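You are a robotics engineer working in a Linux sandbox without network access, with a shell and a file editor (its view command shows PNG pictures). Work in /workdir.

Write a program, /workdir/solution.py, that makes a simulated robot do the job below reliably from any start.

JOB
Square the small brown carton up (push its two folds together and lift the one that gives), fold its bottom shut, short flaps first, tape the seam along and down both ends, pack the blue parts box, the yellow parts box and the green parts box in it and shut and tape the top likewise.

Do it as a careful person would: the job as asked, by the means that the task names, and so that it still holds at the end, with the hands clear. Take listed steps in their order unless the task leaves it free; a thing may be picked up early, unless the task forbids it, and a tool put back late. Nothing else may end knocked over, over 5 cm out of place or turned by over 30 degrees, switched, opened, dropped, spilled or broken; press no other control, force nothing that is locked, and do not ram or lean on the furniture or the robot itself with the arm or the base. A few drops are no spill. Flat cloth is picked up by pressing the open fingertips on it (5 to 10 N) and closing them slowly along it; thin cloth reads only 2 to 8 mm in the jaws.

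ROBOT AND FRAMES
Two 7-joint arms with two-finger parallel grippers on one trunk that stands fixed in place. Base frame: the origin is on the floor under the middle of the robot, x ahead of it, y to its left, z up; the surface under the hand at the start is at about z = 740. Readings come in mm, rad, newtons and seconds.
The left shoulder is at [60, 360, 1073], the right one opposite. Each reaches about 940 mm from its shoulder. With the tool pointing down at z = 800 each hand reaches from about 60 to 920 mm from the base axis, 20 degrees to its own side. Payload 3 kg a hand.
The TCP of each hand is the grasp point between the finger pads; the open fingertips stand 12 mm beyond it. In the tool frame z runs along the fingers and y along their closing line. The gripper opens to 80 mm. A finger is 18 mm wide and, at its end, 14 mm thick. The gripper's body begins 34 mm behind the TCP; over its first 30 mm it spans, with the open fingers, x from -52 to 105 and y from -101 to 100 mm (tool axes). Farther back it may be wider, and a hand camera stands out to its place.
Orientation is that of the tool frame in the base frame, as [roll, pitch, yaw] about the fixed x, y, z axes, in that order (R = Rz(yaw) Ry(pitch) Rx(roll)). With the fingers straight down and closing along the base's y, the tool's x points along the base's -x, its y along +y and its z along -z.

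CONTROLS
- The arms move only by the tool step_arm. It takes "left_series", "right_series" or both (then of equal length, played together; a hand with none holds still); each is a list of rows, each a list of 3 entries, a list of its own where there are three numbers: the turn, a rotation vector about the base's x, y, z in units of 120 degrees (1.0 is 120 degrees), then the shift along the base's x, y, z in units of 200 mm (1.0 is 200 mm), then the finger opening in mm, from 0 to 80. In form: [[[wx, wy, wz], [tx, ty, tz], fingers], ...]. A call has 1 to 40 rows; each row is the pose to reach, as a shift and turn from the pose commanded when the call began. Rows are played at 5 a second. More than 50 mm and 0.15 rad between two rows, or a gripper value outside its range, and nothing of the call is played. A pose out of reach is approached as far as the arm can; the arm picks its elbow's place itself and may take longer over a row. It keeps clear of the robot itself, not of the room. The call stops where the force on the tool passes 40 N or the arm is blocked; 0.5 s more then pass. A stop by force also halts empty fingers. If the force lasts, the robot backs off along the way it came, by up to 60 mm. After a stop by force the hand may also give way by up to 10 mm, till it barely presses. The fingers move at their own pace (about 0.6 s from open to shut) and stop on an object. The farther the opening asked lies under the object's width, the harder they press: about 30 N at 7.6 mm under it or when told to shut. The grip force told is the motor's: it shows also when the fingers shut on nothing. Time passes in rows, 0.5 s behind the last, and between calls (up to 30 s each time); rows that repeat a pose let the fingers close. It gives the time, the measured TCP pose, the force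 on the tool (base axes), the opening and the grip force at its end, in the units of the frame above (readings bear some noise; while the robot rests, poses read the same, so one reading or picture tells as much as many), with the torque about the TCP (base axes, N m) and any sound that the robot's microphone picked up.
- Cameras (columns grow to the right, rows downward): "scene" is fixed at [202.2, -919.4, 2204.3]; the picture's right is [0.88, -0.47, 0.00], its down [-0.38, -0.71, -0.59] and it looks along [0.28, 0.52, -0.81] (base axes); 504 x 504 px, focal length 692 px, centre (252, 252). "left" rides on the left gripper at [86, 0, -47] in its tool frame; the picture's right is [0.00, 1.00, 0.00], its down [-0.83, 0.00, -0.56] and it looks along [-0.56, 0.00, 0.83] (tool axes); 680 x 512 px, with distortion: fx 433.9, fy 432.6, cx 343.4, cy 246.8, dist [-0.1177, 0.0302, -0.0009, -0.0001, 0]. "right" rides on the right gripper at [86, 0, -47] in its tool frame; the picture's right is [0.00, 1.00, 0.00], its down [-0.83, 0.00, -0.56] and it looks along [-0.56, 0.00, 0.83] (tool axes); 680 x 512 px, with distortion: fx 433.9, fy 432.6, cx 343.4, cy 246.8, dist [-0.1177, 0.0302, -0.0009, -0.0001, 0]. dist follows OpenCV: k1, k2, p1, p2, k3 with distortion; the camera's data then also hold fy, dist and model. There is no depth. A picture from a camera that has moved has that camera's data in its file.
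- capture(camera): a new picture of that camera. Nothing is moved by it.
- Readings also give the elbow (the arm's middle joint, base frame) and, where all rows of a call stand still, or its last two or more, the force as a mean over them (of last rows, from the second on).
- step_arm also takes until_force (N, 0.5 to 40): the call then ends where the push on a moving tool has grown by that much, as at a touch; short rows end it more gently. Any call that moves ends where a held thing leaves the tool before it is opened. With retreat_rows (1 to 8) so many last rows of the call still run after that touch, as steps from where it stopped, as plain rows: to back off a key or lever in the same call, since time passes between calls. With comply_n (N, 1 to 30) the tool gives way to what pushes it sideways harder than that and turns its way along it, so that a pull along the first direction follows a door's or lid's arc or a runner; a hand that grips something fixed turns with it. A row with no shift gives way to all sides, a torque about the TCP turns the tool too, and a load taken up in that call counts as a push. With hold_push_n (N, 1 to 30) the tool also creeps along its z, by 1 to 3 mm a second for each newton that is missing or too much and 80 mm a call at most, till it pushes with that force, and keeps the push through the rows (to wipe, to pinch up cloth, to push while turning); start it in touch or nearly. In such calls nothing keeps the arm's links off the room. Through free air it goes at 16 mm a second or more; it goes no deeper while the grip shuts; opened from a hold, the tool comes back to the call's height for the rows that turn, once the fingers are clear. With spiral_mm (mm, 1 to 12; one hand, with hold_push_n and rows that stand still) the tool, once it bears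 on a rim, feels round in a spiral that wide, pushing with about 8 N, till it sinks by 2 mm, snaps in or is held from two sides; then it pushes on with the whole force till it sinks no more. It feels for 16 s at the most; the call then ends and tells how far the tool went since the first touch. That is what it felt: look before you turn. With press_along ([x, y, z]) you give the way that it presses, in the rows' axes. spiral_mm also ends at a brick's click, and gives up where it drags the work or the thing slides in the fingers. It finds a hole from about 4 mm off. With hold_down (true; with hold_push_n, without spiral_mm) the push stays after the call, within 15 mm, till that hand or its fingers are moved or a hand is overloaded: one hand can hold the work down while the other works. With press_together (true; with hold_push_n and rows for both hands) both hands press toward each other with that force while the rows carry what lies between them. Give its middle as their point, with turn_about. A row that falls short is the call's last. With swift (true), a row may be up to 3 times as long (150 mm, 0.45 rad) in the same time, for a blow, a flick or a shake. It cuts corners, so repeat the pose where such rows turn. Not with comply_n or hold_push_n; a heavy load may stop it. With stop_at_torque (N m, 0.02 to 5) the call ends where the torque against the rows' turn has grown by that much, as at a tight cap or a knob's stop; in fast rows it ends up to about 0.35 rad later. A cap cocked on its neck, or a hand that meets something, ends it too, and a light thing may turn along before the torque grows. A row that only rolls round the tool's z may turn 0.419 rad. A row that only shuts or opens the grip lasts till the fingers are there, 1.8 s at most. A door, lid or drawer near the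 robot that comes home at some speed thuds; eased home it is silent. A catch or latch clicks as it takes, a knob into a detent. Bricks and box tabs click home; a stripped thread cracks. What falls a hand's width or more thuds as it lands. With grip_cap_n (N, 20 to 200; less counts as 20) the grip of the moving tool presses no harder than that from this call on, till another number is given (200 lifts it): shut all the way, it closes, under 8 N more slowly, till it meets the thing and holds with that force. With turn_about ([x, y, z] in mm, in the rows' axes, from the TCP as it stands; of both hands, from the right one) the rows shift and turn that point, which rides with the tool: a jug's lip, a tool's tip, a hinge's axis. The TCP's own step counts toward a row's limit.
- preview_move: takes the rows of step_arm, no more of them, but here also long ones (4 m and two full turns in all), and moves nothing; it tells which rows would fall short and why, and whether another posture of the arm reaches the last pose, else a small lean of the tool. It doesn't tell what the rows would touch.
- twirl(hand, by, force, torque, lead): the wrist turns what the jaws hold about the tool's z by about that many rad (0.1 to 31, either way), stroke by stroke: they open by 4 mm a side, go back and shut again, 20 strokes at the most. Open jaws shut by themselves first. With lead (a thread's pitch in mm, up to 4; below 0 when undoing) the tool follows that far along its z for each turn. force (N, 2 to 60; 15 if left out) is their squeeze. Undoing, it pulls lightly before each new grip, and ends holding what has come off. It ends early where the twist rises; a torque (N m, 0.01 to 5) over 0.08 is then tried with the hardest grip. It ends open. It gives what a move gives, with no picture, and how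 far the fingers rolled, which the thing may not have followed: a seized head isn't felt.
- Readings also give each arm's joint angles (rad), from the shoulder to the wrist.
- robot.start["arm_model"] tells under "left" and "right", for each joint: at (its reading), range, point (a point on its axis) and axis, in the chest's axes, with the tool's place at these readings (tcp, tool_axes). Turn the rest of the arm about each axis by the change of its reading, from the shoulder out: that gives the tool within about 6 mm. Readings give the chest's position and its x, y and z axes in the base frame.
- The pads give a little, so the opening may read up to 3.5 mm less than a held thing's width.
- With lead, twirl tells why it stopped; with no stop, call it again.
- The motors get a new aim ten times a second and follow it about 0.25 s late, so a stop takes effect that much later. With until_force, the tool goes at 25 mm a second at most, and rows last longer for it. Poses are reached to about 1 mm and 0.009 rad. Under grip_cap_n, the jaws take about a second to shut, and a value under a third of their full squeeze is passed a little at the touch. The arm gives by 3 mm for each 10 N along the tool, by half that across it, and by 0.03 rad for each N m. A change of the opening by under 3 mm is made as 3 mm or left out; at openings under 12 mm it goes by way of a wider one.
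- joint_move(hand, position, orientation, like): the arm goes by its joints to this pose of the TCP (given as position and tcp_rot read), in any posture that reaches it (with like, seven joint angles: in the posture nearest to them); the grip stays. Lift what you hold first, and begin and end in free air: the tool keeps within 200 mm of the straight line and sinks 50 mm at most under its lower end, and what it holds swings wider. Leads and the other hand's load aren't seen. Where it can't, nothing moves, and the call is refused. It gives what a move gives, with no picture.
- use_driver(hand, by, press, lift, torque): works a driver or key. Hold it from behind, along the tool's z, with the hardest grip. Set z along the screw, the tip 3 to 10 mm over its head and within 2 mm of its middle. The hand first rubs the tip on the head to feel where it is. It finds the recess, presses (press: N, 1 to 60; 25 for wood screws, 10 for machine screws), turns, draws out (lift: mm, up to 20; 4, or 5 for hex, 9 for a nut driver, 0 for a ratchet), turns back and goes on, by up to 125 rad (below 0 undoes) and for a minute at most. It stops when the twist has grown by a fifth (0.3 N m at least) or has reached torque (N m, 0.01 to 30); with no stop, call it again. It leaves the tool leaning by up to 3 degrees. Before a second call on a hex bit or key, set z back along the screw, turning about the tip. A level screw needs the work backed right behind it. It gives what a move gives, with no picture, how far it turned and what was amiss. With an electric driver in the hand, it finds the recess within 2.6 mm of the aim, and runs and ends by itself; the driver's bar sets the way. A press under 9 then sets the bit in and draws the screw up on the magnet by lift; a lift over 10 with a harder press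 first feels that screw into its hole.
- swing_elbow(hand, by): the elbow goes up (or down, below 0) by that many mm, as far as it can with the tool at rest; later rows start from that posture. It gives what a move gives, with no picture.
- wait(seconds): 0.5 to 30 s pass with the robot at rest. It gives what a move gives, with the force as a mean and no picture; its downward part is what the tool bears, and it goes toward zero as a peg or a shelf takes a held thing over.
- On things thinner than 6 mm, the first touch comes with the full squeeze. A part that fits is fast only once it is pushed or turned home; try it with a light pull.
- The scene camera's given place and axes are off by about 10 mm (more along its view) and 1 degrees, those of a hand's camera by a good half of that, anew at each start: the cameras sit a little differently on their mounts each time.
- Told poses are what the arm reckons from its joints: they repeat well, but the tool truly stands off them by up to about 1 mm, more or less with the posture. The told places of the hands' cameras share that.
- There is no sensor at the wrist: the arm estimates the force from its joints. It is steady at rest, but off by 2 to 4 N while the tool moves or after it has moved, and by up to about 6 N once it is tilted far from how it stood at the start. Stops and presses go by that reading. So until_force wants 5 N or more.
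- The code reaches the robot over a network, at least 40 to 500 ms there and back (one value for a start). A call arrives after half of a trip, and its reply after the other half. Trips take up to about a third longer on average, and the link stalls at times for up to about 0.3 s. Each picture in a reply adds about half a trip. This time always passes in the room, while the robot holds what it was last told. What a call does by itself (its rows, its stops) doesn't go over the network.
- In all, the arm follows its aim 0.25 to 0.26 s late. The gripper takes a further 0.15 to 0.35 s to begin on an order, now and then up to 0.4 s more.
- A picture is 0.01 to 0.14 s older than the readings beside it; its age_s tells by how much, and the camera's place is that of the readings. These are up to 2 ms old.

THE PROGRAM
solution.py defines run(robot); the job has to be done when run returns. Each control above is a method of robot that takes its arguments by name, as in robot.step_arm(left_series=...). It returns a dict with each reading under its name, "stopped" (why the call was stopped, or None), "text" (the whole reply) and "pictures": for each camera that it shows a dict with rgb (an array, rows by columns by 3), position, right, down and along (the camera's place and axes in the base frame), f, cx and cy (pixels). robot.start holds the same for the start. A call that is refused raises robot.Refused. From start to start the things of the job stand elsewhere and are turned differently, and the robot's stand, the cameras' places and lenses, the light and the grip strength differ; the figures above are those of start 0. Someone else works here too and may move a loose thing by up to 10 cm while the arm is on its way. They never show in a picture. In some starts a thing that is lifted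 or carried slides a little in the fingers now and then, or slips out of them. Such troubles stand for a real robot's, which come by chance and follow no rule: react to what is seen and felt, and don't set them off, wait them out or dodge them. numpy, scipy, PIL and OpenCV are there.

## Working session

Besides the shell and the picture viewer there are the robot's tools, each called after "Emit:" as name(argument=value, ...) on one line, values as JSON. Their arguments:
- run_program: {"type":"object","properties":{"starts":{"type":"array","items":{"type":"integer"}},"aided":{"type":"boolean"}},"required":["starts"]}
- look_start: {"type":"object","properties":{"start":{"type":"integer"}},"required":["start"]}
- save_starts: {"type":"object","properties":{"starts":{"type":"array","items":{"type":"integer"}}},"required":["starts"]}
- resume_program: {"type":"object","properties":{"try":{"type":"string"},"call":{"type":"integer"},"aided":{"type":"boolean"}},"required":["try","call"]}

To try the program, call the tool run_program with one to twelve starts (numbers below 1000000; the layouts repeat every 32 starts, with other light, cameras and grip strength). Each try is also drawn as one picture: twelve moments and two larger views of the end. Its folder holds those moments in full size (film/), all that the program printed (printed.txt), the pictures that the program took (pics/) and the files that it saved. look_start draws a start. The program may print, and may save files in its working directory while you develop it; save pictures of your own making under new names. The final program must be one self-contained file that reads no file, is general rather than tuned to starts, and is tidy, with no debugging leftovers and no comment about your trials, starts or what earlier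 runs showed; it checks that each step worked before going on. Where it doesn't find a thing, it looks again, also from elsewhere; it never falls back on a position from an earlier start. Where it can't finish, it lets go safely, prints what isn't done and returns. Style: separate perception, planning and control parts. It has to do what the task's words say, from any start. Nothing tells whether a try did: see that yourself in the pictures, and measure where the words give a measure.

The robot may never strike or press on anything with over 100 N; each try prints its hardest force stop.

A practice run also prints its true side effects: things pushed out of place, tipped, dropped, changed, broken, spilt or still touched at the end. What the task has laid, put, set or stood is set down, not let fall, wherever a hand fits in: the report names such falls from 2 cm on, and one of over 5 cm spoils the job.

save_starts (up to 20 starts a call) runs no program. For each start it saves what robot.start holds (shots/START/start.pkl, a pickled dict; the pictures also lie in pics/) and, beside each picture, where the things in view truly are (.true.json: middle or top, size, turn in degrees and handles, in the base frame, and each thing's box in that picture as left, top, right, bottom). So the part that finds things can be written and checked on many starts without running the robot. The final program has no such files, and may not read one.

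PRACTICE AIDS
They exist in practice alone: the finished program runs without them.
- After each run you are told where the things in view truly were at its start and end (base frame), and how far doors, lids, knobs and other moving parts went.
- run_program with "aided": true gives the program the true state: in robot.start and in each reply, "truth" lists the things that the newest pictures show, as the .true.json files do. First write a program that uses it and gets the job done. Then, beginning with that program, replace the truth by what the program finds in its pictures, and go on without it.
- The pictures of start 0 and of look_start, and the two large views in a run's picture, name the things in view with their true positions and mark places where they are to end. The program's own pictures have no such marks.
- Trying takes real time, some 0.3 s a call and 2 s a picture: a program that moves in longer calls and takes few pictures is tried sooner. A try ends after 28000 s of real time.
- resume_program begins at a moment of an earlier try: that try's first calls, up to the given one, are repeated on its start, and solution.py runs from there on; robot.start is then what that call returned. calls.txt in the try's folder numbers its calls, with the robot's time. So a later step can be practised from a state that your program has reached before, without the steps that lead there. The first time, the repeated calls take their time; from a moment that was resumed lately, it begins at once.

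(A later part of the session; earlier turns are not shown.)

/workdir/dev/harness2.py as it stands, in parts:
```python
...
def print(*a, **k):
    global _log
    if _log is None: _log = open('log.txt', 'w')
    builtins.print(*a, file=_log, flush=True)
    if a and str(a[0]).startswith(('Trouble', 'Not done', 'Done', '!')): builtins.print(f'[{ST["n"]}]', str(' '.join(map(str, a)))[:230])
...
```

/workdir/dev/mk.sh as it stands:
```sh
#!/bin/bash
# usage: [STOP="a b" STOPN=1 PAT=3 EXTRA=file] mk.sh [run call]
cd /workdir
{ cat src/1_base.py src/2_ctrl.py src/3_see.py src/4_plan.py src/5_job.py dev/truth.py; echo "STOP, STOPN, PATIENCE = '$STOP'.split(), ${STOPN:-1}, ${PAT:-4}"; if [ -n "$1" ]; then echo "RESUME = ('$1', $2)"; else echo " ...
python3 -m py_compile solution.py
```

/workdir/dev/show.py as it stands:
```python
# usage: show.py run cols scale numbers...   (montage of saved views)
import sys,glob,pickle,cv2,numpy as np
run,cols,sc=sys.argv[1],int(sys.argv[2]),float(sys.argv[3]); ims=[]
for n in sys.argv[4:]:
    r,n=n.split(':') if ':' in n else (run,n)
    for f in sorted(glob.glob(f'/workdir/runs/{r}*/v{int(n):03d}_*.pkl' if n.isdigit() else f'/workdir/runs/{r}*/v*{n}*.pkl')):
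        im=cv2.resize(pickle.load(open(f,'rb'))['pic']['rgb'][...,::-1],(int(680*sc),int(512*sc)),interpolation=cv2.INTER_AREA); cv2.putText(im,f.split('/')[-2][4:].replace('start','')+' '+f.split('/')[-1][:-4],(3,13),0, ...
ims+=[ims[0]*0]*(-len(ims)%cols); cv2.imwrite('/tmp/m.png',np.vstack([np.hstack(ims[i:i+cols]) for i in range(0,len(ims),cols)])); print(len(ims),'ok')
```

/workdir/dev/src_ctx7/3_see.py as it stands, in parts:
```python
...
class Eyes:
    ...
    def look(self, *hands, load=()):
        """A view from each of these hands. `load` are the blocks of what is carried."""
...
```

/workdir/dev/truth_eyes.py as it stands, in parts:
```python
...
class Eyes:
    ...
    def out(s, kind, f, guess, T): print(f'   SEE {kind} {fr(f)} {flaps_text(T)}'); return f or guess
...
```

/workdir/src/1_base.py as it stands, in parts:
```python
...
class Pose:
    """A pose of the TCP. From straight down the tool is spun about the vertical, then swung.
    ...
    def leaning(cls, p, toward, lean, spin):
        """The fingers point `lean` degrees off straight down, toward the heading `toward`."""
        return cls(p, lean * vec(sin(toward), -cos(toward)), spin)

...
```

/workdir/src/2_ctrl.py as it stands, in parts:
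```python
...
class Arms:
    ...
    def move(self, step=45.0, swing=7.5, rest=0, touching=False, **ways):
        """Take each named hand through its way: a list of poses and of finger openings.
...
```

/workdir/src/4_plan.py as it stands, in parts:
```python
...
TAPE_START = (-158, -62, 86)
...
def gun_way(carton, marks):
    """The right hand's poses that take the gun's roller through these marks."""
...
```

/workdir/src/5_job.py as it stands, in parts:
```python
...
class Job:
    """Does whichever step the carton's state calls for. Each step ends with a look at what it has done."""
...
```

Emit:
run_program(starts=[35,77,75,85,90,94,95,100], aided=true)

```text
start 35: the program ran to its end; ended at 1663 s after 687 calls; force stops 0; side effects: none; picture: runs/063_start35/film.png
truly, at the start (base frame, mm): small brown carton middle [657.0, -166.0, 742.0], turned -84.0 degrees; blue parts box middle [619.0, 88.0, 760.0], turned 121.0 degrees; small brown carton inside top [612.0, -170.0, 828.0], turned -84.0 degrees; yellow parts box middle [731.0, 41.0, 760.0], turned -79.0 degrees; green parts box middle [890.0, 118.0, 760.0], turned 169.0 degrees; small brown carton front bottom flap middle [563.0, -175.0, 742.0], turned to 0.0 degrees (shut 90.0, open 0.0); small brown carton left bottom flap middle [564.0, -139.0, 749.0], turned to 0.0 degrees (shut 90.0, open 0.0); small brown carton back bottom flap middle [580.0, -344.0, 752.0], turned to 0.0 degrees (shut 90.0, open 0.0); small brown carton left wall middle [653.0, -131.0, 749.0], turned to 2.0 degrees (shut 90.0, open 0.0); small brown carton back wall middle [673.0, -335.0, 752.0], turned to 178.0 degrees (shut 90.0, open 0.0); small brown carton right bottom flap middle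 [587.0, -378.0, 745.0], turned to -0.0 degrees (shut 90.0, open 0.0); small brown carton right wall middle [677.0, -370.0, 745.0], turned to 2.0 degrees (shut 90.0, open 0.0); small brown carton front top flap middle [750.0, -157.0, 742.0], turned to 0.0 degrees (shut 90.0, open 0.0); small brown carton left top flap middle [743.0, -122.0, 749.0], turned to 0.0 degrees (shut 90.0, open 0.0); red button middle [640.0, 280.0, 746.0], turned -90.0 degrees; small brown carton back top flap middle [767.0, -326.0, 752.0], turned to 0.0 degrees (shut 90.0, open 0.0)
truly, at the end (base frame, mm): small brown carton middle [674.0, -300.0, 792.0], turned 171.0 degrees; cream shaft socket middle [633.0, 358.0, 750.0], turned -80.0 degrees; yellow lock block middle [620.0, 455.0, 748.0], turned -70.0 degrees; red button middle [640.0, 280.0, 746.0], turned -90.0 degrees; white catch middle [699.0, 365.0, 745.0], turned -105.0 degrees; blue upper shell middle [760.0, 260.0, 750.0], turned 5.0 degrees; small brown carton front top flap middle [680.0, -258.0, 843.0], turned to 90.2 degrees (shut 90.0, open 0.0)
truly, parts that move: small brown carton front bottom flap turns from 90 (shut) to 0 (open) degrees: 0 at the start, -4.3 to 90.3 on the way, 90 at the end; small brown carton left bottom flap turns from 90 (shut) to 0 (open) degrees: 0 at the start, 0 to 116.5 on the way, 89.7 at the end; small brown carton back bottom flap turns from 90 (shut) to 0 (open) degrees: 0 at the start, -3 to 90.3 on the way, 90 at the end; small brown carton left wall turns from 90 (shut) to 0 (open) degrees: 2 at the start, 2 to 89.4 on the way, 89 at the end; small brown carton back wall turns from 90 (shut) to 0 (open) degrees: 178 at the start, 90.6 to 178 on the way, 91 at the end; small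 brown carton right bottom flap turns from 90 (shut) to 0 (open) degrees: -0 at the start, -0.3 to 118.7 on the way, 89.7 at the end; small brown carton right wall turns from 90 (shut) to 0 (open) degrees: 2 at the start, 2 to 89.4 on the way, 89 at the end; small brown carton front top flap turns from 90 (shut) to 0 (open) degrees: 0 at the start, -4.8 to 90.3 on the way, 90.2 at the end
[392] Trouble in tape_seam: the tape does not reach all the way.
[465] Trouble in tape_seam: the tape does not reach all the way.
[538] Trouble in tape_seam: the tape does not reach all the way.
[611] Trouble in tape_seam: the tape does not reach all the way.
[685] Trouble in tape_seam: the tape does not reach all the way.
[687] Not done: shutting and taping its top; putting the tape gun back.

start 77: the program ran to its end; ended at 954 s after 443 calls; force stops 0; side effects: none; picture: runs/063_start77/film.png
truly, at the start (base frame, mm): small brown carton middle [672.0, -248.0, 742.0], turned -88.0 degrees; blue parts box middle [689.0, -23.0, 760.0], turned -152.0 degrees; small brown carton inside top [628.0, -250.0, 828.0], turned -88.0 degrees; yellow parts box middle [906.0, -98.0, 760.0], turned 19.0 degrees; green parts box middle [826.0, 21.0, 760.0], turned -26.0 degrees; red button middle [640.0, 180.0, 746.0], turned -90.0 degrees; cream shaft socket middle [633.0, 258.0, 750.0], turned -80.0 degrees; white catch middle [699.0, 265.0, 745.0], turned -105.0 degrees; blue upper shell middle [760.0, 160.0, 750.0], turned 5.0 degrees; small brown carton back bottom flap middle [583.0, -421.0, 752.0], turned to 0.0 degrees (shut 90.0, open 0.0); small brown carton front bottom flap middle [578.0, -251.0, 742.0], turned to 0.0 degrees (shut 90.0, open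 0.0); small brown carton left bottom flap middle [581.0, -216.0, 749.0], turned to 0.0 degrees (shut 90.0, open 0.0); steel spring middle [695.0, 345.0, 744.0], turned -90.0 degrees; yellow lock block middle [620.0, 355.0, 748.0], turned -70.0 degrees; small brown carton right bottom flap middle [588.0, -456.0, 745.0], turned to -0.0 degrees (shut 90.0, open 0.0); small brown carton back wall middle [677.0, -418.0, 752.0], turned to 178.0 degrees (shut 90.0, open 0.0)
truly, at the end (base frame, mm): small brown carton middle [657.0, -300.0, 792.0], turned 171.0 degrees; yellow lock block middle [620.0, 355.0, 748.0], turned -70.0 degrees; cream shaft socket middle [633.0, 258.0, 750.0], turned -80.0 degrees; white catch middle [699.0, 265.0, 745.0], turned -105.0 degrees; red button middle [640.0, 180.0, 746.0], turned -90.0 degrees; small brown carton front top flap middle [664.0, -258.0, 843.0], turned to 90.2 degrees (shut 90.0, open 0.0); blue lower shell middle [755.0, 470.0, 752.0], turned -10.0 degrees
truly, parts that move: small brown carton back bottom flap turns from 90 (shut) to 0 (open) degrees: 0 at the start, -3 to 90.3 on the way, 90 at the end; small brown carton front bottom flap turns from 90 (shut) to 0 (open) degrees: 0 at the start, -4 to 90.3 on the way, 90 at the end; small brown carton left bottom flap turns from 90 (shut) to 0 (open) degrees: 0 at the start, 0 to 116.7 on the way, 89.7 at the end; small brown carton right bottom flap turns from 90 (shut) to 0 (open) degrees: -0 at the start, -0.7 to 119.1 on the way, 89.7 at the end; small brown carton back wall turns from 90 (shut) to 0 (open) degrees: 178 at the start, 90.1 to 178 on the way, 90.7 at the end; small brown carton left wall turns from 90 (shut) to 0 (open) degrees: 2 at the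 start, 2 to 89.9 on the way, 89.3 at the end; small brown carton left top flap turns from 90 (shut) to 0 (open) degrees: 0 at the start, -0.1 to 118.4 on the way, 90 at the end; small brown carton right wall turns from 90 (shut) to 0 (open) degrees: 2 at the start, 2 to 89.9 on the way, 89.3 at the end
[288] ! slip at [array([675.,   6., 994.])] [('pack', 1811)] thud
[288] ! thud in [('pack', 1811)]
[288] Trouble in pack: a move was halted (stopped in row 9 (right hand): the held thing left the tool; the commanded pose is now the measured one).
[443] Done.

start 75: the program ran to its end; ended at 1034 s after 447 calls; force stops 1, the hardest at 43 N; side effects: none; picture: runs/063_start75/film.png
truly, at the start (base frame, mm): small brown carton middle [667.0, -208.0, 742.0], turned -79.0 degrees; blue parts box middle [661.0, 160.0, 760.0], turned -132.0 degrees; small brown carton inside top [623.0, -216.0, 828.0], turned -79.0 degrees; yellow parts box middle [827.0, 99.0, 760.0], turned 93.0 degrees; green parts box middle [716.0, -5.0, 760.0], turned 104.0 degrees; red button middle [640.0, 280.0, 746.0], turned -90.0 degrees; small brown carton back bottom flap middle [606.0, -393.0, 752.0], turned to 0.0 degrees (shut 90.0, open 0.0); blue upper shell middle [760.0, 260.0, 750.0], turned 5.0 degrees; small brown carton front bottom flap middle [575.0, -226.0, 742.0], turned to 0.0 degrees (shut 90.0, open 0.0); cream shaft socket middle [633.0, 359.0, 750.0], turned -80.0 degrees; small brown carton left bottom flap middle [572.0, -190.0, 749.0], turned to 0.0 degrees (shut 90.0, open 0.0); small brown carton right bottom flap middle [617.0, -426.0, 745.0], turned to -0.0 degrees (shut 90.0, open 0.0); white catch middle [699.0, 365.0,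 745.0], turned -105.0 degrees; small brown carton back wall middle [699.0, -375.0, 752.0], turned to 178.0 degrees (shut 90.0, open 0.0); small brown carton left wall middle [660.0, -174.0, 749.0], turned to 2.0 degrees (shut 90.0, open 0.0); steel spring middle [695.0, 445.0, 744.0], turned -90.0 degrees
truly, at the end (base frame, mm): small brown carton middle [656.0, -298.0, 792.0], turned 169.0 degrees; cream shaft socket middle [633.0, 359.0, 750.0], turned -80.0 degrees; yellow lock block middle [620.0, 455.0, 748.0], turned -70.0 degrees; red button middle [640.0, 280.0, 746.0], turned -90.0 degrees; white catch middle [699.0, 365.0, 745.0], turned -105.0 degrees; small brown carton front top flap middle [664.0, -255.0, 843.0], turned to 90.2 degrees (shut 90.0, open 0.0); blue upper shell middle [760.0, 260.0, 750.0], turned 5.0 degrees
truly, parts that move: small brown carton back bottom flap turns from 90 (shut) to 0 (open) degrees: 0 at the start, -3 to 90.3 on the way, 90 at the end; small brown carton front bottom flap turns from 90 (shut) to 0 (open) degrees: 0 at the start, -4 to 90.3 on the way, 90 at the end; small brown carton left bottom flap turns from 90 (shut) to 0 (open) degrees: 0 at the start, 0 to 118.8 on the way, 89.7 at the end; small brown carton right bottom flap turns from 90 (shut) to 0 (open) degrees: -0 at the start, -0.3 to 119.2 on the way, 89.7 at the end; small brown carton back wall turns from 90 (shut) to 0 (open) degrees: 178 at the start, 90.6 to 178 on the way, 90.8 at the end; small brown carton left wall turns from 90 (shut) to 0 (open) degrees: 2 at the start, 2 to 89.4 on the way, 89.2 at the end; small brown carton left top flap turns from 90 (shut) to 0 (open) degrees: 0 at the start, -0.9 to 117.2 on the way, 90 at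 the end; small brown carton front top flap turns from 90 (shut) to 0 (open) degrees: 0 at the start, -6.1 to 90.3 on the way, 90.2 at the end
[27] ! slip at [array([715.,  -6., 833.])] [('lift_box', 1782), ('arrange', 1730)] 
[27] Trouble in square_up: a move was halted (stopped in row 4 (left hand): the held thing left the tool; the commanded pose is now the measured one).
[57] ! slip at [array([706.,  -4., 834.])] [('lift_box', 1782), ('arrange', 1730)] 
[57] Trouble in square_up: a move was halted (stopped in row 5 (left hand): the held thing left the tool; the commanded pose is now the measured one).
[59] Trouble in letting go: a move was halted (stopped in row 6 (left hand): the force on the tool passed its limit at 43 N (the readings are from after the stop); the commanded pose is now the measured one).
[331] ! moved green  [656.  30. 760.] -> [681.  98. 760.] tilt 0 in pick
[447] Done.

start 85: the program ran to its end; ended at 879 s after 379 calls; force stops 0; side effects: none; picture: runs/063_start85/film.png
truly, at the start (base frame, mm): small brown carton middle [734.0, -164.0, 742.0], turned -105.0 degrees; blue parts box middle [794.0, 55.0, 760.0], turned 173.0 degrees; small brown carton inside top [691.0, -153.0, 828.0], turned -105.0 degrees; yellow parts box middle [672.0, 125.0, 760.0], turned -80.0 degrees; green parts box middle [801.0, 163.0, 760.0], turned -94.0 degrees; red button middle [640.0, 280.0, 746.0], turned -90.0 degrees; cream shaft socket middle [633.0, 359.0, 750.0], turned -80.0 degrees; blue upper shell middle [760.0, 260.0, 750.0], turned 5.0 degrees; white catch middle [699.0, 365.0, 745.0], turned -105.0 degrees; yellow lock block middle [620.0, 455.0, 748.0], turned -70.0 degrees; steel spring middle [695.0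, 445.0, 744.0], turned -90.0 degrees; small brown carton back bottom flap middle [600.0, -305.0, 752.0], turned to 0.0 degrees (shut 90.0, open 0.0); small brown carton right bottom flap middle [595.0, -340.0, 745.0], turned to -0.0 degrees (shut 90.0, open 0.0); small brown carton back wall middle [691.0, -329.0, 752.0], turned to 178.0 degrees (shut 90.0, open 0.0); small brown carton front bottom flap middle [643.0, -140.0, 742.0], turned to 0.0 degrees (shut 90.0, open 0.0); small brown carton right wall middle [682.0, -363.0, 745.0], turned to 2.0 degrees (shut 90.0, open 0.0)
truly, at the end (base frame, mm): small brown carton middle [656.0, -300.0, 792.0], turned 170.0 degrees; cream shaft socket middle [633.0, 359.0, 750.0], turned -80.0 degrees; yellow lock block middle [620.0, 455.0, 748.0], turned -70.0 degrees; red button middle [640.0, 280.0, 746.0], turned -90.0 degrees; white catch middle [699.0, 365.0, 745.0], turned -105.0 degrees; small brown carton front top flap middle [663.0, -258.0, 843.0], turned to 90.2 degrees (shut 90.0, open 0.0); blue upper shell middle [760.0, 260.0, 750.0], turned 5.0 degrees
truly, parts that move: small brown carton back bottom flap turns from 90 (shut) to 0 (open) degrees: 0 at the start, -2.9 to 90.3 on the way, 90 at the end; small brown carton right bottom flap turns from 90 (shut) to 0 (open) degrees: -0 at the start, -0.3 to 119.2 on the way, 89.7 at the end; small brown carton back wall turns from 90 (shut) to 0 (open) degrees: 178 at the start, 89.1 to 178 on the way, 90.7 at the end; small brown carton front bottom flap turns from 90 (shut) to 0 (open) degrees: 0 at the start, -4.2 to 90.3 on the way, 90 at the end; small brown carton right wall turns from 90 (shut) to 0 (open) degrees: 2 at the start, 2 to 90.9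 on the way, 89.3 at the end; small brown carton left bottom flap turns from 90 (shut) to 0 (open) degrees: 0 at the start, 0 to 117 on the way, 89.7 at the end; small brown carton left wall turns from 90 (shut) to 0 (open) degrees: 2 at the start, 2 to 90.9 on the way, 89.3 at the end; small brown carton back top flap turns from 90 (shut) to 0 (open) degrees: 0 at the start, -0.4 to 90.3 on the way, 90.3 at the end
[215] ! moved green  [801. 163. 760.] -> [749. 105. 760.] tilt 0 in dragbox
[379] Done.

start 90: the program ran to its end; ended at 932 s after 393 calls; force stops 0; side effects: none; picture: runs/063_start90/film.png
truly, at the start (base frame, mm): small brown carton middle [688.0, -115.0, 742.0], turned -96.0 degrees; blue parts box middle [710.0, 249.0, 760.0], turned 31.0 degrees; small brown carton inside top [643.0, -110.0, 828.0], turned -96.0 degrees; yellow parts box middle [729.0, 93.0, 760.0], turned -76.0 degrees; green parts box middle [919.0, 209.0, 760.0], turned 142.0 degrees; red button middle [640.0, 380.0, 746.0], turned -90.0 degrees; small brown carton front bottom flap middle [594.0, -105.0, 742.0], turned to 0.0 degrees (shut 90.0, open 0.0); small brown carton left bottom flap middle [602.0, -71.0, 749.0], turned to 0.0 degrees (shut 90.0, open 0.0); small brown carton back bottom flap middle [578.0, -274.0, 752.0], turned to 0.0 degrees (shut 90.0, open 0.0); small brown carton right bottom flap middle [578.0, -310.0, 745.0], turned to -0.0 degrees (shut 90.0, open 0.0); small brown carton left wall middle [691.0, -80.0, 749.0], turned to 2.0 degrees (shut 90.0, open 0.0); small brown carton back wall middle [671.0, -284.0, 752.0], turned to 178.0 degrees (shut 90.0, open 0.0); cream shaft socket middle [633.0, 459.0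, 750.0], turned -80.0 degrees; small brown carton right wall middle [668.0, -319.0, 745.0], turned to 2.0 degrees (shut 90.0, open 0.0); blue upper shell middle [760.0, 360.0, 750.0], turned 5.0 degrees; small brown carton left top flap middle [781.0, -88.0, 749.0], turned to 0.0 degrees (shut 90.0, open 0.0)
truly, at the end (base frame, mm): small brown carton middle [652.0, -300.0, 792.0], turned 169.0 degrees; red button middle [640.0, 380.0, 746.0], turned -90.0 degrees; cream shaft socket middle [633.0, 459.0, 750.0], turned -80.0 degrees; yellow lock block middle [620.0, 555.0, 748.0], turned -70.0 degrees; white catch middle [699.0, 465.0, 745.0], turned -105.0 degrees; blue upper shell middle [760.0, 360.0, 750.0], turned 5.0 degrees; small brown carton front top flap middle [660.0, -257.0, 843.0], turned to 90.2 degrees (shut 90.0, open 0.0)
truly, parts that move: small brown carton front bottom flap turns from 90 (shut) to 0 (open) degrees: 0 at the start, -4.7 to 90.3 on the way, 90 at the end; small brown carton left bottom flap turns from 90 (shut) to 0 (open) degrees: 0 at the start, 0 to 116.7 on the way, 89.7 at the end; small brown carton back bottom flap turns from 90 (shut) to 0 (open) degrees: 0 at the start, -3 to 90.3 on the way, 90 at the end; small brown carton right bottom flap turns from 90 (shut) to 0 (open) degrees: -0 at the start, -0 to 118.4 on the way, 89.7 at the end; small brown carton left wall turns from 90 (shut) to 0 (open) degrees: 2 at the start, 2 to 90.7 on the way, 89.2 at the end; small brown carton back wall turns from 90 (shut) to 0 (open) degrees: 178 at the start, 89.3 to 178 on the way, 90.8 at the end; small brown carton right wall turns from 90 (shut) to 0 (open) degrees: 2 at the start, 2 to 90.7 on the way, 89.2 at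 the end; small brown carton left top flap turns from 90 (shut) to 0 (open) degrees: 0 at the start, -0.3 to 116.7 on the way, 90 at the end
[393] Done.

start 94: the program ran to its end; ended at 1187 s after 490 calls; force stops 0; side effects: none; picture: runs/063_start94/film.png
truly, at the start (base frame, mm): small brown carton middle [713.0, -246.0, 742.0], turned -101.0 degrees; blue parts box middle [625.0, 8.0, 760.0], turned 70.0 degrees; small brown carton inside top [669.0, -238.0, 828.0], turned -101.0 degrees; yellow parts box middle [743.0, 176.0, 760.0], turned 17.0 degrees; green parts box middle [750.0, -43.0, 760.0], turned 6.0 degrees; small brown carton front bottom flap middle [621.0, -228.0, 742.0], turned to 0.0 degrees (shut 90.0, open 0.0); small brown carton left bottom flap middle [631.0, -194.0, 749.0], turned to 0.0 degrees (shut 90.0, open 0.0); small brown carton back bottom flap middle [587.0, -395.0, 752.0], turned to 0.0 degrees (shut 90.0, open 0.0); small brown carton right bottom flap middle [584.0, -430.0, 745.0], turned to -0.0 degrees (shut 90.0, open 0.0); red button middle [640.0, 280.0, 746.0], turned -90.0 degrees; small brown carton left wall middle [720.0, -212.0, 749.0], turned to 2.0 degrees (shut 90.0, open 0.0); small brown carton back wall middle [679.0, -413.0, 752.0], turned to 178.0 degrees (shut 90.0, open 0.0); cream shaft socket middle [633.0, 359.0, 750.0], turned -80.0 degrees; small brown carton right wall middle [672.0, -448.0, 745.0], turned to 2.0 degrees (shut 90.0, open 0.0); blue upper shell middle [760.0, 260.0, 750.0], turned 5.0 degrees; white catch middle [699.0, 365.0, 745.0], turned -105.0 degrees
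truly, at the end (base frame, mm): small brown carton middle [656.0, -302.0, 792.0], turned 170.0 degrees; cream shaft socket middle [633.0, 359.0, 750.0], turned -80.0 degrees; yellow lock block middle [620.0, 455.0, 748.0], turned -70.0 degrees; red button middle [640.0, 280.0, 746.0], turned -90.0 degrees; white catch middle [699.0, 365.0, 745.0], turned -105.0 degrees; red tape gun middle [727.0, -631.0, 769.0], turned 4.0 degrees; small brown carton front top flap middle [663.0, -259.0, 843.0], turned to 90.2 degrees (shut 90.0, open 0.0); blue upper shell middle [760.0, 260.0, 750.0], turned 5.0 degrees
truly, parts that move: small brown carton front bottom flap turns from 90 (shut) to 0 (open) degrees: 0 at the start, -4.1 to 90.3 on the way, 90 at the end; small brown carton left bottom flap turns from 90 (shut) to 0 (open) degrees: 0 at the start, 0 to 116.9 on the way, 89.7 at the end; small brown carton back bottom flap turns from 90 (shut) to 0 (open) degrees: 0 at the start, -2.9 to 90.3 on the way, 90 at the end; small brown carton right bottom flap turns from 90 (shut) to 0 (open) degrees: -0 at the start, -0.1 to 119.4 on the way, 89.7 at the end; small brown carton left wall turns from 90 (shut) to 0 (open) degrees: 2 at the start, 2 to 90 on the way, 89.1 at the end; small brown carton back wall turns from 90 (shut) to 0 (open) degrees: 178 at the start, 90 to 178 on the way, 90.9 at the end; small brown carton right wall turns from 90 (shut) to 0 (open) degrees: 2 at the start, 2 to 90 on the way, 89.1 at the end; small brown carton right top flap turns from 90 (shut) to 0 (open) degrees: -0 at the start, -0 to 118.1 on the way, 90 at the end
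[249] ! slip at [array([713.,  58., 949.])] [('pack', 1811)] 
[249] Trouble in pack: a move was halted (stopped in row 7 (right hand): the held thing left the tool; the commanded pose is now the measured one).
[254] ! moved yellow [705.  55. 760.] -> [704.  73. 760.] tilt 0 in lookround
[415] Trouble in tape_seam: the tape does not reach all the way.
[490] Done.

start 95: the program ran to its end; ended at 885 s after 385 calls; force stops 0; side effects: none; picture: runs/063_start95/film.png
truly, at the start (base frame, mm): small brown carton middle [686.0, -208.0, 742.0], turned -89.0 degrees; blue parts box middle [606.0, 35.0, 760.0], turned -127.0 degrees; small brown carton inside top [641.0, -209.0, 828.0], turned -89.0 degrees; yellow parts box middle [729.0, 124.0, 760.0], turned -124.0 degrees; green parts box middle [821.0, 3.0, 760.0], turned 165.0 degrees; small brown carton front bottom flap middle [592.0, -210.0, 742.0], turned to 0.0 degrees (shut 90.0, open 0.0); small brown carton left bottom flap middle [595.0, -175.0, 749.0], turned to 0.0 degrees (shut 90.0, open 0.0); small brown carton back bottom flap middle [596.0, -380.0, 752.0], turned to 0.0 degrees (shut 90.0, open 0.0); small brown carton left wall middle [685.0, -173.0, 749.0], turned to 2.0 degrees (shut 90.0, open 0.0); small brown carton back wall middle [690.0, -378.0, 752.0], turned to 178.0 degrees (shut 90.0, open 0.0); small brown carton right bottom flap middle [601.0, -415.0, 745.0], turned to -0.0 degrees (shut 90.0, open 0.0); small brown carton right wall middle [691.0, -413.0, 745.0], turned to 2.0 degrees (shut 90.0, open 0.0); red button middle [640.0, 280.0, 746.0], turned -90.0 degrees; small brown carton left top flap middle [775.0, -170.0, 749.0], turned to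 0.0 degrees (shut 90.0, open 0.0); small brown carton front top flap middle [780.0, -205.0, 742.0], turned to 0.0 degrees (shut 90.0, open 0.0); small brown carton back top flap middle [784.0, -375.0, 752.0], turned to 0.0 degrees (shut 90.0, open 0.0)
truly, at the end (base frame, mm): small brown carton middle [654.0, -300.0, 792.0], turned 169.0 degrees; cream shaft socket middle [633.0, 359.0, 750.0], turned -80.0 degrees; yellow lock block middle [620.0, 455.0, 748.0], turned -70.0 degrees; red button middle [640.0, 280.0, 746.0], turned -90.0 degrees; white catch middle [699.0, 365.0, 745.0], turned -105.0 degrees; small brown carton front top flap middle [663.0, -258.0, 843.0], turned to 90.2 degrees (shut 90.0, open 0.0); blue upper shell middle [760.0, 260.0, 750.0], turned 5.0 degrees; red tape gun middle [747.0, -567.0, 769.0], turned -5.0 degrees
truly, parts that move: small brown carton front bottom flap turns from 90 (shut) to 0 (open) degrees: 0 at the start, -3.9 to 90.3 on the way, 90 at the end; small brown carton left bottom flap turns from 90 (shut) to 0 (open) degrees: 0 at the start, 0 to 116.9 on the way, 89.7 at the end; small brown carton back bottom flap turns from 90 (shut) to 0 (open) degrees: 0 at the start, -3 to 90.3 on the way, 90 at the end; small brown carton left wall turns from 90 (shut) to 0 (open) degrees: 2 at the start, 2 to 91.1 on the way, 89.2 at the end; small brown carton back wall turns from 90 (shut) to 0 (open) degrees: 178 at the start, 88.9 to 178 on the way, 90.8 at the end; small brown carton right bottom flap turns from 90 (shut) to 0 (open) degrees: -0 at the start, -0.2 to 118.6 on the way, 89.7 at the end; small brown carton right wall turns from 90 (shut) to 0 (open) degrees: 2 at the start, 2 to 91.1 on the way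, 89.2 at the end; small brown carton left top flap turns from 90 (shut) to 0 (open) degrees: 0 at the start, -0.3 to 117.1 on the way, 90 at the end
[385] Done.

start 100: the program ran to its end; ended at 1535 s after 630 calls; force stops 0; side effects: none; picture: runs/063_start100/film.png
truly, at the start (base frame, mm): small brown carton middle [730.0, -100.0, 742.0], turned -90.0 degrees; blue parts box middle [602.0, 96.0, 760.0], turned -124.0 degrees; small brown carton inside top [685.0, -100.0, 828.0], turned -90.0 degrees; yellow parts box middle [730.0, 140.0, 760.0], turned -93.0 degrees; green parts box middle [903.0, 117.0, 760.0], turned -11.0 degrees; small brown carton back bottom flap middle [636.0, -270.0, 752.0], turned to 0.0 degrees (shut 90.0, open 0.0); small brown carton back wall middle [730.0, -270.0, 752.0], turned to 178.0 degrees (shut 90.0, open 0.0); small brown carton right bottom flap middle [640.0, -305.0, 745.0], turned to -0.0 degrees (shut 90.0, open 0.0); small brown carton right wall middle [730.0, -305.0, 745.0], turned to 2.0 degrees (shut 90.0, open 0.0); small brown carton front bottom flap middle [636.0, -100.0, 742.0], turned to 0.0 degrees (shut 90.0, open 0.0); small brown carton left bottom flap middle [640.0, -65.0, 749.0], turned to 0.0 degrees (shut 90.0, open 0.0); small brown carton back top flap middle [824.0, -270.0, 752.0], turned to 0.0 degrees (shut 90.0, open 0.0); small brown carton left wall middle [730.0, -65.0, 749.0], turned to 2.0 degrees (shut 90.0, open 0.0); small brown carton right top flap middle [820.0, -305.0, 745.0], turned to -0.0 degrees (shut 90.0, open 0.0); red button middle [640.0, 380.0, 746.0], turned -90.0 degrees; small brown carton front top flap middle [824.0, -100.0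, 742.0], turned to 0.0 degrees (shut 90.0, open 0.0)
truly, at the end (base frame, mm): small brown carton middle [665.0, -299.0, 792.0], turned 170.0 degrees; red button middle [640.0, 380.0, 746.0], turned -90.0 degrees; cream shaft socket middle [633.0, 459.0, 750.0], turned -80.0 degrees; yellow lock block middle [620.0, 555.0, 748.0], turned -70.0 degrees; white catch middle [699.0, 465.0, 745.0], turned -105.0 degrees; blue upper shell middle [760.0, 360.0, 750.0], turned 5.0 degrees; small brown carton front top flap middle [673.0, -256.0, 843.0], turned to 90.2 degrees (shut 90.0, open 0.0)
truly, parts that move: small brown carton back bottom flap turns from 90 (shut) to 0 (open) degrees: 0 at the start, -3 to 90.3 on the way, 90 at the end; small brown carton back wall turns from 90 (shut) to 0 (open) degrees: 178 at the start, 90.1 to 178 on the way, 90.9 at the end; small brown carton right bottom flap turns from 90 (shut) to 0 (open) degrees: -0 at the start, -0.2 to 117.7 on the way, 89.7 at the end; small brown carton right wall turns from 90 (shut) to 0 (open) degrees: 2 at the start, 2 to 89.9 on the way, 89.1 at the end; small brown carton front bottom flap turns from 90 (shut) to 0 (open) degrees: 0 at the start, -4.1 to 90.3 on the way, 90 at the end; small brown carton left bottom flap turns from 90 (shut) to 0 (open) degrees: 0 at the start, 0 to 117.3 on the way, 89.7 at the end; small brown carton back top flap turns from 90 (shut) to 0 (open) degrees: 0 at the start, -0.7 to 90.3 on the way, 90.3 at the end; small brown carton left wall turns from 90 (shut) to 0 (open) degrees: 2 at the start, 2 to 89.9 on the way, 89.1 at the end
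[196] ! slip at [array([621., 171., 922.])] [('pack', 1811)] 
[196] Trouble in pack: a move was halted (stopped in row 6 (right hand): the held thing left the tool; the commanded pose is now the measured one).
[258] ! moved yellow [730. 140. 760.] -> [775. 114. 760.] tilt 0 in pick
[410] Trouble in tape_seam: the tape does not reach all the way.
[483] Trouble in tape_seam: the tape does not reach all the way.
[556] Trouble in tape_seam: the tape does not reach all the way.
[629] Trouble in tape_seam: the tape does not reach all the way.
[630] Not done: shutting and taping its top.
```

```bash
cd /workdir; for s in 35 94 100; do echo == $s; grep TAPE runs/063_start$s/log.txt | head -9 | cut -c1-120; done; grep -h inhand runs/063_start77/log.txt | head -12; ls runs/063_start100/v*inspect* | head -12
```

```text
== 35
    [175] TAPE 1.00 [55, 54, 54, 55, 54, 54, 53, 53, 55, 54, 53, 54, 54, 52, 52, 51, 53, 53, 54, 51, 52, 52, 52] [41, 42
    [178] TAPE 1.00 [12, 12, 14, 16, 17, 19, 22, 24, 25]
    [181] TAPE 1.00 [55, 56, 53, 52, 52, 52, 52, 51, 50]
    [385] TAPE 1.00 [52, 54, 54, 55, 57, 55, 54, 53, 57, 54, 55, 52, 54, 55, 52, 53, 54, 55, 53, 52, 52, 52, 52] [42, 41
    [388] TAPE 0.00 [1, 2, 3]
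    [391] TAPE 1.00 [52, 51, 52, 50, 48, 48, 48, 48, 49]
    [458] TAPE 1.00 [50, 53, 55, 54, 54, 55, 56, 55, 54, 54, 53, 54, 51, 54, 54, 54, 55, 54, 54, 51, 53, 52, 51] [42, 42
    [461] TAPE 0.00 [0, -1]
    [464] TAPE 1.00 [52, 50, 51, 50, 48, 49, 50, 49, 50]
== 94
    [180] TAPE 1.00 [55, 54, 56, 55, 55, 56, 56, 55, 55, 55, 55, 54, 55, 55, 55, 53, 54, 53, 53, 51, 52, 52, 52] [43, 43
    [183] TAPE 1.00 [20, 21, 22, 23, 25, 26, 26, 23, 24]
    [186] TAPE 1.00 [54, 53, 53, 53, 52, 52, 53, 50, 50]
    [408] TAPE 0.00 [-4, -4, -2, -3, -3, -4, -1, 0, 0, -4, -10, -11, -17, -15, -19, 0, -2, -3, -2, -1, 0, 0, 0] [0, -1, 
    [411] TAPE 0.00 [0, 0, -1, -2, 0, 0, -1, -1]
    [414] TAPE 0.00 [-1, -1, -1, -1, 0, 0, 0, -1, -1]
    [482] TAPE 1.00 [53, 53, 54, 54, 54, 54, 54, 54, 54, 54, 54, 53, 53, 53, 51, 52, 52, 52, 52, 51, 51, 51, 51] [42, 43
    [485] TAPE 1.00 [8, 9, 9, 8, 8, 9, 10, 9, 10]
    [488] TAPE 1.00 [55, 53, 52, 51, 51, 53, 51, 52, 53]
== 100
    [165] TAPE 1.00 [53, 54, 56, 55, 53, 52, 55, 54, 54, 55, 57, 53, 52, 55, 54, 52, 54, 53, 54, 50, 53, 53, 53] [43, 42
    [168] TAPE 1.00 [20, 21, 21, 20, 21, 20, 19, 17, 17]
    [171] TAPE 1.00 [55, 55, 56, 55, 53, 54, 53, 51, 52]
    [403] TAPE 1.00 [54, 53, 52, 54, 53, 53, 55, 54, 52, 52, 53, 54, 52, 53, 53, 52, 53, 52, 53, 52, 51, 51, 52] [42, 43
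    [406] TAPE 0.78 [3, 3, 4, 5, 7, 7, 8, 11, 11]
    [409] TAPE 1.00 [51, 51, 50, 50, 49, 49, 50, 48, 50]
    [476] TAPE 1.00 [54, 53, 55, 53, 55, 56, 54, 55, 55, 55, 54, 54, 53, 52, 54, 52, 53, 54, 50, 51, 51, 54, 53] [42, 43
    [479] TAPE 0.78 [3, 3, 5, 5, 6, 8, 8, 10, 11]
    [482] TAPE 1.00 [52, 51, 50, 48, 49, 49, 48, 48, 49]
    [26] inhand pick blue  c[ 7.4  0.6 13.1]  tilt 0 g50.6 z773
    [27] inhand lift_box blue  c[ 7.5 -0.6 12.5]  tilt 1 g50.6 z787
    [29] inhand set_box blue  c[ 7.3 -0.2 12.8]  tilt 0 g50.6 z773
    [49] inhand pick yello c[ 7.9  0.9 12.6]  tilt 0 g50.6 z773
    [50] inhand lift_box yello c[ 7.8 -0.2 12.6]  tilt 1 g50.6 z789
    [52] inhand set_box yello c[ 7.4 -0.1 12.8]  tilt 0 g50.6 z773
    [160] inhand grasp_gun red t c[-121.    16.9   -1.1] h[-27.4  -0.2  -0.9] tilt 0 g21.9 z768
    [161] inhand slide_gun red t c[-120.9   17.    -0.2] h[-27.7   0.   -0.4] tilt 0 g21.9 z768
    [170] inhand grasp_gun red t c[-34.9  17.3   0.5] h[59.3  0.4  0.2] tilt 0 g21.9 z769
    [171] inhand take_gun red t c[-34.7  17.4   0.4] h[59.3 -0.4  0.5] tilt 1 g21.9 z999
    [172] inhand lay_tape red t c[-34.1  17.2   1.1] h[59.3 -0.4  0.4] tilt 90 g21.9 z1041
    [174] inhand roll red t c[-35.2  17.2   0.5] h[59.  -0.4  0.1] tilt 90 g21.9 z1042
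runs/063_start100/v164_inspecttape_l.pkl
runs/063_start100/v165_inspecttape_r.pkl
runs/063_start100/v168_inspecttape_r.pkl
runs/063_start100/v171_inspecttape_r.pkl
runs/063_start100/v402_inspecttape_l.pkl
runs/063_start100/v403_inspecttape_r.pkl
runs/063_start100/v406_inspecttape_r.pkl
runs/063_start100/v409_inspecttape_r.pkl
runs/063_start100/v475_inspecttape_l.pkl
runs/063_start100/v476_inspecttape_r.pkl
runs/063_start100/v479_inspecttape_r.pkl
runs/063_start100/v482_inspecttape_r.pkl
```

```bash
cd /workdir; python3 dev/show.py 063_start100 3 0.62 168 406 063_start35:388 063_start94:407 063_start94:408 063_start94:485; sed -n '/\[37[0-9]\]/,/\[408\]/p' runs/063_start94/log.txt | sed -n '/grasp_gun/,$p' | cut -c1-190 | head -48
```

```text
6 ok
    [378] inhand grasp_gun red t c[-39.6  17.8  -0.2] h[54.1  0.5  0. ] tilt 0 g22.0 z769
    [379] inhand take_gun red t c[-38.8  17.9   3.5] h[54.4  0.6 -5.7] tilt 6 g22.0 z1000
    [380] inhand lay_tape red t c[-38.6  16.9   3.6] h[54.7  0.1 -5.1] tilt 95 g22.0 z957
    HELD laytape red t c[-38.6  16.9   3.6] h[54.7  0.1 -5.1] tilt 95 g22.0
  [382] roll:1636 | r lag[-0.6 -1.8  1.5] F[-3.6 -2.6 -3.3] g22.0   j4=1.30
    [382] inhand roll red t c[-38.8  17.    3.6] h[54.3 -0.8 -5.5] tilt 95 g22.0 z959
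  [383] roll:1636 | r lag[-1.2 -1.5  0.8] F[-3.7 -3.8 -2.5] g23.1 rip  j4=1.41
    [383] inhand roll red t c[-38.5  20.3   3.7] h[53.3 -3.5 -5.7] tilt 95 g23.1 z1014
  [384] roll:1636 | r lag[0.6 0.3 6.2] F[-3.9  0.1  9. ] g22.0   j4=1.36
    [384] inhand roll red t c[-40.  17.   3.] h[52.1 -0.3 -6.1] tilt 96 g22.0 z1039
  [385] roll:1636 | r lag[ 0.9 -0.2  6.1] F[-4.1 -0.6 12.2] g22.0 snap  j4=1.88
    [385] inhand roll red t c[-40.8  17.6   3.9] h[52.2  0.2 -6.1] tilt 96 g22.0 z1039
    HELD laytape red t c[-40.8  17.6   3.9] h[52.2  0.2 -6.1] tilt 96 g22.0
  [390] lay_tape:1649 | l lag[ 0.7 -1.7 11. ] F[-1.5  0.4 26.6] g80.1   
  [391] roll:1636 | r lag[0.8 1.4 1.4] F[-1.7  2.9  0.9] g22.0   j4=2.31
    [391] inhand roll red t c[-40.8  17.1   3.4] h[52.9 -0.1 -5.2] tilt 96 g22.0 z1034
  [392] roll:1636 | r lag[ 0.6  3.2 -0.1] F[-3.8  6.4 -3.6] g22.4   j4=2.82
    [392] inhand roll red t c[-40.6  15.7   3.1] h[52.3  1.5 -5.4] tilt 92 g22.4 z933
  [393] roll:1636 | r lag[ 0.4  2.9 -0.2] F[-4.5  8.4 -0.4] g23.4   j4=2.73
    [393] inhand roll red t c[-41.1  14.    3.4] h[53.8  4.  -5.2] tilt 93 g23.4 z883
  [394] roll:1636 | r lag[-0.1  0.5  0.4] F[-3.1  1.7 -2.4] g23.1   j4=2.74
    [394] inhand roll red t c[-41.   14.3   3. ] h[53.   3.7 -4.8] tilt 95 g23.1 z980
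    [395] inhand lay_tape red t c[-40.5  18.1   6.7] h[52.6  0.1 -8.7] tilt 10 g22.0 z1000
    HELD laytape red t c[-39.5  18.1   6.7] h[52.6  1.1 -8.7] tilt 10 g22.0
    [398] inhand put_gun red t c[-40.3  18.3   3.9] h[53.   0.8 -5.7] tilt 5 g22.0 z785
    [399] inhand put_gun red t c[-40.6  17.8  -0.2] h[52.9  0.7 -0.6] tilt 0 g22.0 z769
    [402] GUN [ 687.9 -650.4  769. ] 4.5 err [-1.  -0.3  0.5] (1.0, 420) 0.1s
    [408] CARTON inspect_tape [ 668.8 -216.4  839.6] 80.2 op89.6 [90. 90. 90. 90.] err[-0.5  0.6 -0.1 -1.2] [37.  2. 37.  2.] (8, 0.88, 1648, 0.67) (35, 0.87, 1641, 0.66) (70, 0.87, 1641, 0.
```

View /tmp/m.png

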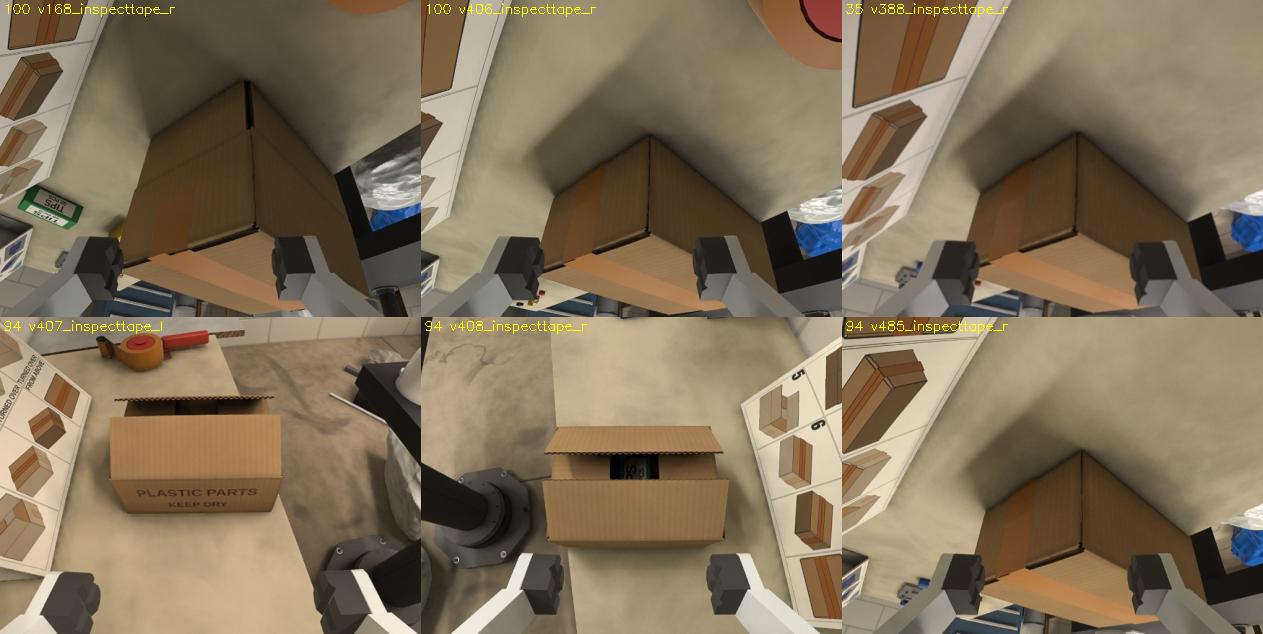

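```bash
cd /workdir; cat > dev/slides.py <<'E'
import sys,glob,re,numpy as np
for d in sorted(sum([glob.glob(f'/workdir/runs/{r}*') for r in sys.argv[1:]],[])):
    last=None; out=[]; n=dict(box=0,gun=0)
    for l in open(d+'/log.txt'):
        if l.startswith('! slip'): out.append('OUT '+re.sub(r'array|\s+|\'|\(|\)','',l[10:])[:50])
        m=re.match(r'\s+\[(\d+)\] inhand (\w+) (.{5}) c\[(.*?)\] (?:h\[(.*?)\])? tilt (\S+) g(\S+) z(\d+)',l)
        if not m: continue
        c=np.array(m[4].split(),float); h=np.array(m[5].split(),float) if m[5] else c; v=np.r_[c,h]
        if m[2] in('pick','grasp_gun'): last=v; n['gun' if m[5] else 'box']+=1; continue
        if last is not None:
            dv=v-last
            if m[5]: dv[[1,4]]=0
            if np.abs(dv).max()>(3.4 if m[2]=='roll' else 2.5): out.append(f'[{m[1]}]{m[2]} {m[3][:3]} d{dv[:6 if m[5] else 3].round().astype(int).tolist()} t{m[6]} z{m[8]}'.replace(', ',','))
        last=v
    print(d[-11:],n,*out,sep=' | ')
E
python3 dev/slides.py 063
```

```text
63_start100 | {'box': 6, 'gun': 5} | OUT [[621.,171.,922.]][pack,1811] | [375]lay_tape red d[0,0,4,0,0,-3] t93 z957 | [390]lay_tape red d[1,0,2,0,0,-3] t7 z1000 | [394]put_gun red d[0,0,-4,0,0,5] t0 z769
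063_start35 | {'box': 5, 'gun': 7}
063_start75 | {'box': 7, 'gun': 2} | OUT [[715.,-6.,833.]][lift_box,1782,arrange,1730] | OUT [[706.,-4.,834.]][lift_box,1782,arrange,1730]
063_start77 | {'box': 6, 'gun': 4} | OUT [[675.,6.,994.]][pack,1811]thud
063_start85 | {'box': 4, 'gun': 2}
063_start90 | {'box': 6, 'gun': 2}
063_start94 | {'box': 7, 'gun': 3} | OUT [[713.,58.,949.]][pack,1811] | [379]take_gun red d[1,0,4,0,0,-6] t6 z1000 | [395]lay_tape red d[0,0,4,0,0,-4] t10 z1000 | [398]put_gun red d[0,0,-3,0,0,3] t5 z785 | [399]put_gun red d[0,0,-4,0,0,5] t0 z769 | [472]put_gun red d[0,0,4,0,0,-4] t5 z783 | [473]put_gun red d[0,0,-4,0,0,5] t0 z769
063_start95 | {'box': 5, 'gun': 2}
```

```bash
cd /workdir; STOP="look_round turn_over" dev/mk.sh 062_start72 335
```

```text
(no output)
```

Emit:
resume_program(try="runs/062_start72", call=335, aided=true)

```text
start 72: the program ran to its end; ended at 634 s after 20 calls; force stops 1, the hardest at 40 N; side effects: none; picture: runs/064_start72/film.png
truly, at the start (base frame, mm): small brown carton middle [737.0, -170.0, 742.0], turned -101.0 degrees; blue parts box middle [616.0, 123.0, 760.0], turned 87.0 degrees; small brown carton inside top [694.0, -161.0, 828.0], turned -101.0 degrees; yellow parts box middle [730.0, 40.0, 760.0], turned -93.0 degrees; green parts box middle [828.0, 120.0, 760.0], turned -109.0 degrees; red button middle [640.0, 280.0, 746.0], turned -90.0 degrees; blue upper shell middle [760.0, 260.0, 750.0], turned 5.0 degrees; small brown carton back bottom flap middle [612.0, -318.0, 752.0], turned to 0.0 degrees (shut 90.0, open 0.0); small brown carton front bottom flap middle [645.0, -152.0, 742.0], turned to 0.0 degrees (shut 90.0, open 0.0); small brown carton right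 bottom flap middle [609.0, -353.0, 745.0], turned to -0.0 degrees (shut 90.0, open 0.0); cream shaft socket middle [633.0, 359.0, 750.0], turned -80.0 degrees; small brown carton left bottom flap middle [656.0, -118.0, 749.0], turned to 0.0 degrees (shut 90.0, open 0.0); white catch middle [699.0, 365.0, 745.0], turned -105.0 degrees; small brown carton back wall middle [704.0, -337.0, 752.0], turned to 178.0 degrees (shut 90.0, open 0.0); small brown carton right wall middle [697.0, -371.0, 745.0], turned to 2.0 degrees (shut 90.0, open 0.0); small brown carton left wall middle [744.0, -136.0, 749.0], turned to 2.0 degrees (shut 90.0, open 0.0)
truly, at the end (base frame, mm): small brown carton middle [619.0, -304.0, 876.0], turned -24.0 degrees; blue parts box middle [616.0, 123.0, 760.0], turned 87.0 degrees; small brown carton inside top [655.0, -225.0, 921.0], turned -24.0 degrees; yellow parts box middle [715.0, 43.0, 760.0], turned -30.0 degrees; green parts box middle [828.0, 120.0, 760.0], turned -109.0 degrees; small brown carton front bottom flap middle [634.0, -273.0, 953.0], turned to 53.2 degrees (shut 90.0, open 0.0); cream shaft socket middle [633.0, 359.0, 750.0], turned -80.0 degrees; yellow lock block middle [620.0, 455.0, 748.0], turned -70.0 degrees; red button middle [640.0, 280.0, 746.0], turned -90.0 degrees; white catch middle [699.0, 365.0, 745.0], turned -105.0 degrees; small brown carton left bottom flap middle [586.0, -196.0, 924.0], turned to 88.9 degrees (shut 90.0, open 0.0); small brown carton front top flap middle [620.0, -304.0, 783.0], turned to 1.3 degrees (shut 90.0, open 0.0); small brown carton right bottom flap middle [730.0, -258.0, 924.0], turned to 88.9 degrees (shut 90.0, open 0.0); blue upper shell middle [760.0, 260.0,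 750.0], turned 5.0 degrees
truly, parts that move: small brown carton back bottom flap turns from 90 (shut) to 0 (open) degrees: 0 at the start, -3 to 90.3 on the way, 53.2 at the end; small brown carton front bottom flap turns from 90 (shut) to 0 (open) degrees: 0 at the start, -4.9 to 90.3 on the way, 53.2 at the end; small brown carton right bottom flap turns from 90 (shut) to 0 (open) degrees: -0 at the start, -0 to 117.1 on the way, 88.9 at the end; small brown carton left bottom flap turns from 90 (shut) to 0 (open) degrees: 0 at the start, 0 to 116.4 on the way, 88.9 at the end; small brown carton back wall turns from 90 (shut) to 0 (open) degrees: 178 at the start, 90.1 to 178 on the way, 92.3 at the end; small brown carton right wall turns from 90 (shut) to 0 (open) degrees: 2 at the start, 2 to 89.9 on the way, 87.7 at the end; small brown carton left wall turns from 90 (shut) to 0 (open) degrees: 2 at the start, 2 to 89.9 on the way, 87.7 at the end; small brown carton back top flap turns from 90 (shut) to 0 (open) degrees: 0 at the start, -0.3 to 1.8 on the way, 0.6 at the end
[351] ! slip at [array([ 821., -302., 1059.])] [('lay_tape', 1640), ('tape_seam', 1556)] thud
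[351] ! thud in [('lay_tape', 1640), ('tape_seam', 1556)]
[351] Trouble in tape_seam: a move was halted (stopped in row 35 (right hand): the held thing left the tool; the commanded pose is now the measured one).
[355] ! stopped
```

```bash
cd /workdir; grep -E "inhand|grip" runs/064_start72/log.txt | cut -c1-150; cat > /tmp/x.py <<'E'
_old = Job.lay_tape
def lay_tape(self):
    arms, carton = self.arms, self.carton
    start = gun_way(carton, [TAPE_START])[0]
    for p in [Pose.leaning((680, -420, 1120), 80, 60, -55), start + 130 * Z, start + 100 * Z, start + 70 * Z, start + 45 * Z, start + 25 * Z]:
        arms.move(right=p, step=25, swing=5)
    self.eyes.look('left', 'right')
    arms.move(right=start, step=25)
    raise SystemExit
Job.lay_tape = lay_tape
E
EXTRA=/tmp/x.py STOP="look_round turn_over" dev/mk.sh 062_start72 335
```

```text
    [349] inhand grasp_gun red t c[-39.2  17.1   0.1] h[53.9 -0.6  0.1] tilt 0 g21.8 z769
    [350] inhand take_gun red t c[-40.   17.1  -0. ] h[54.1 -0.6 -0.1] tilt 1 g21.8 z1000
```

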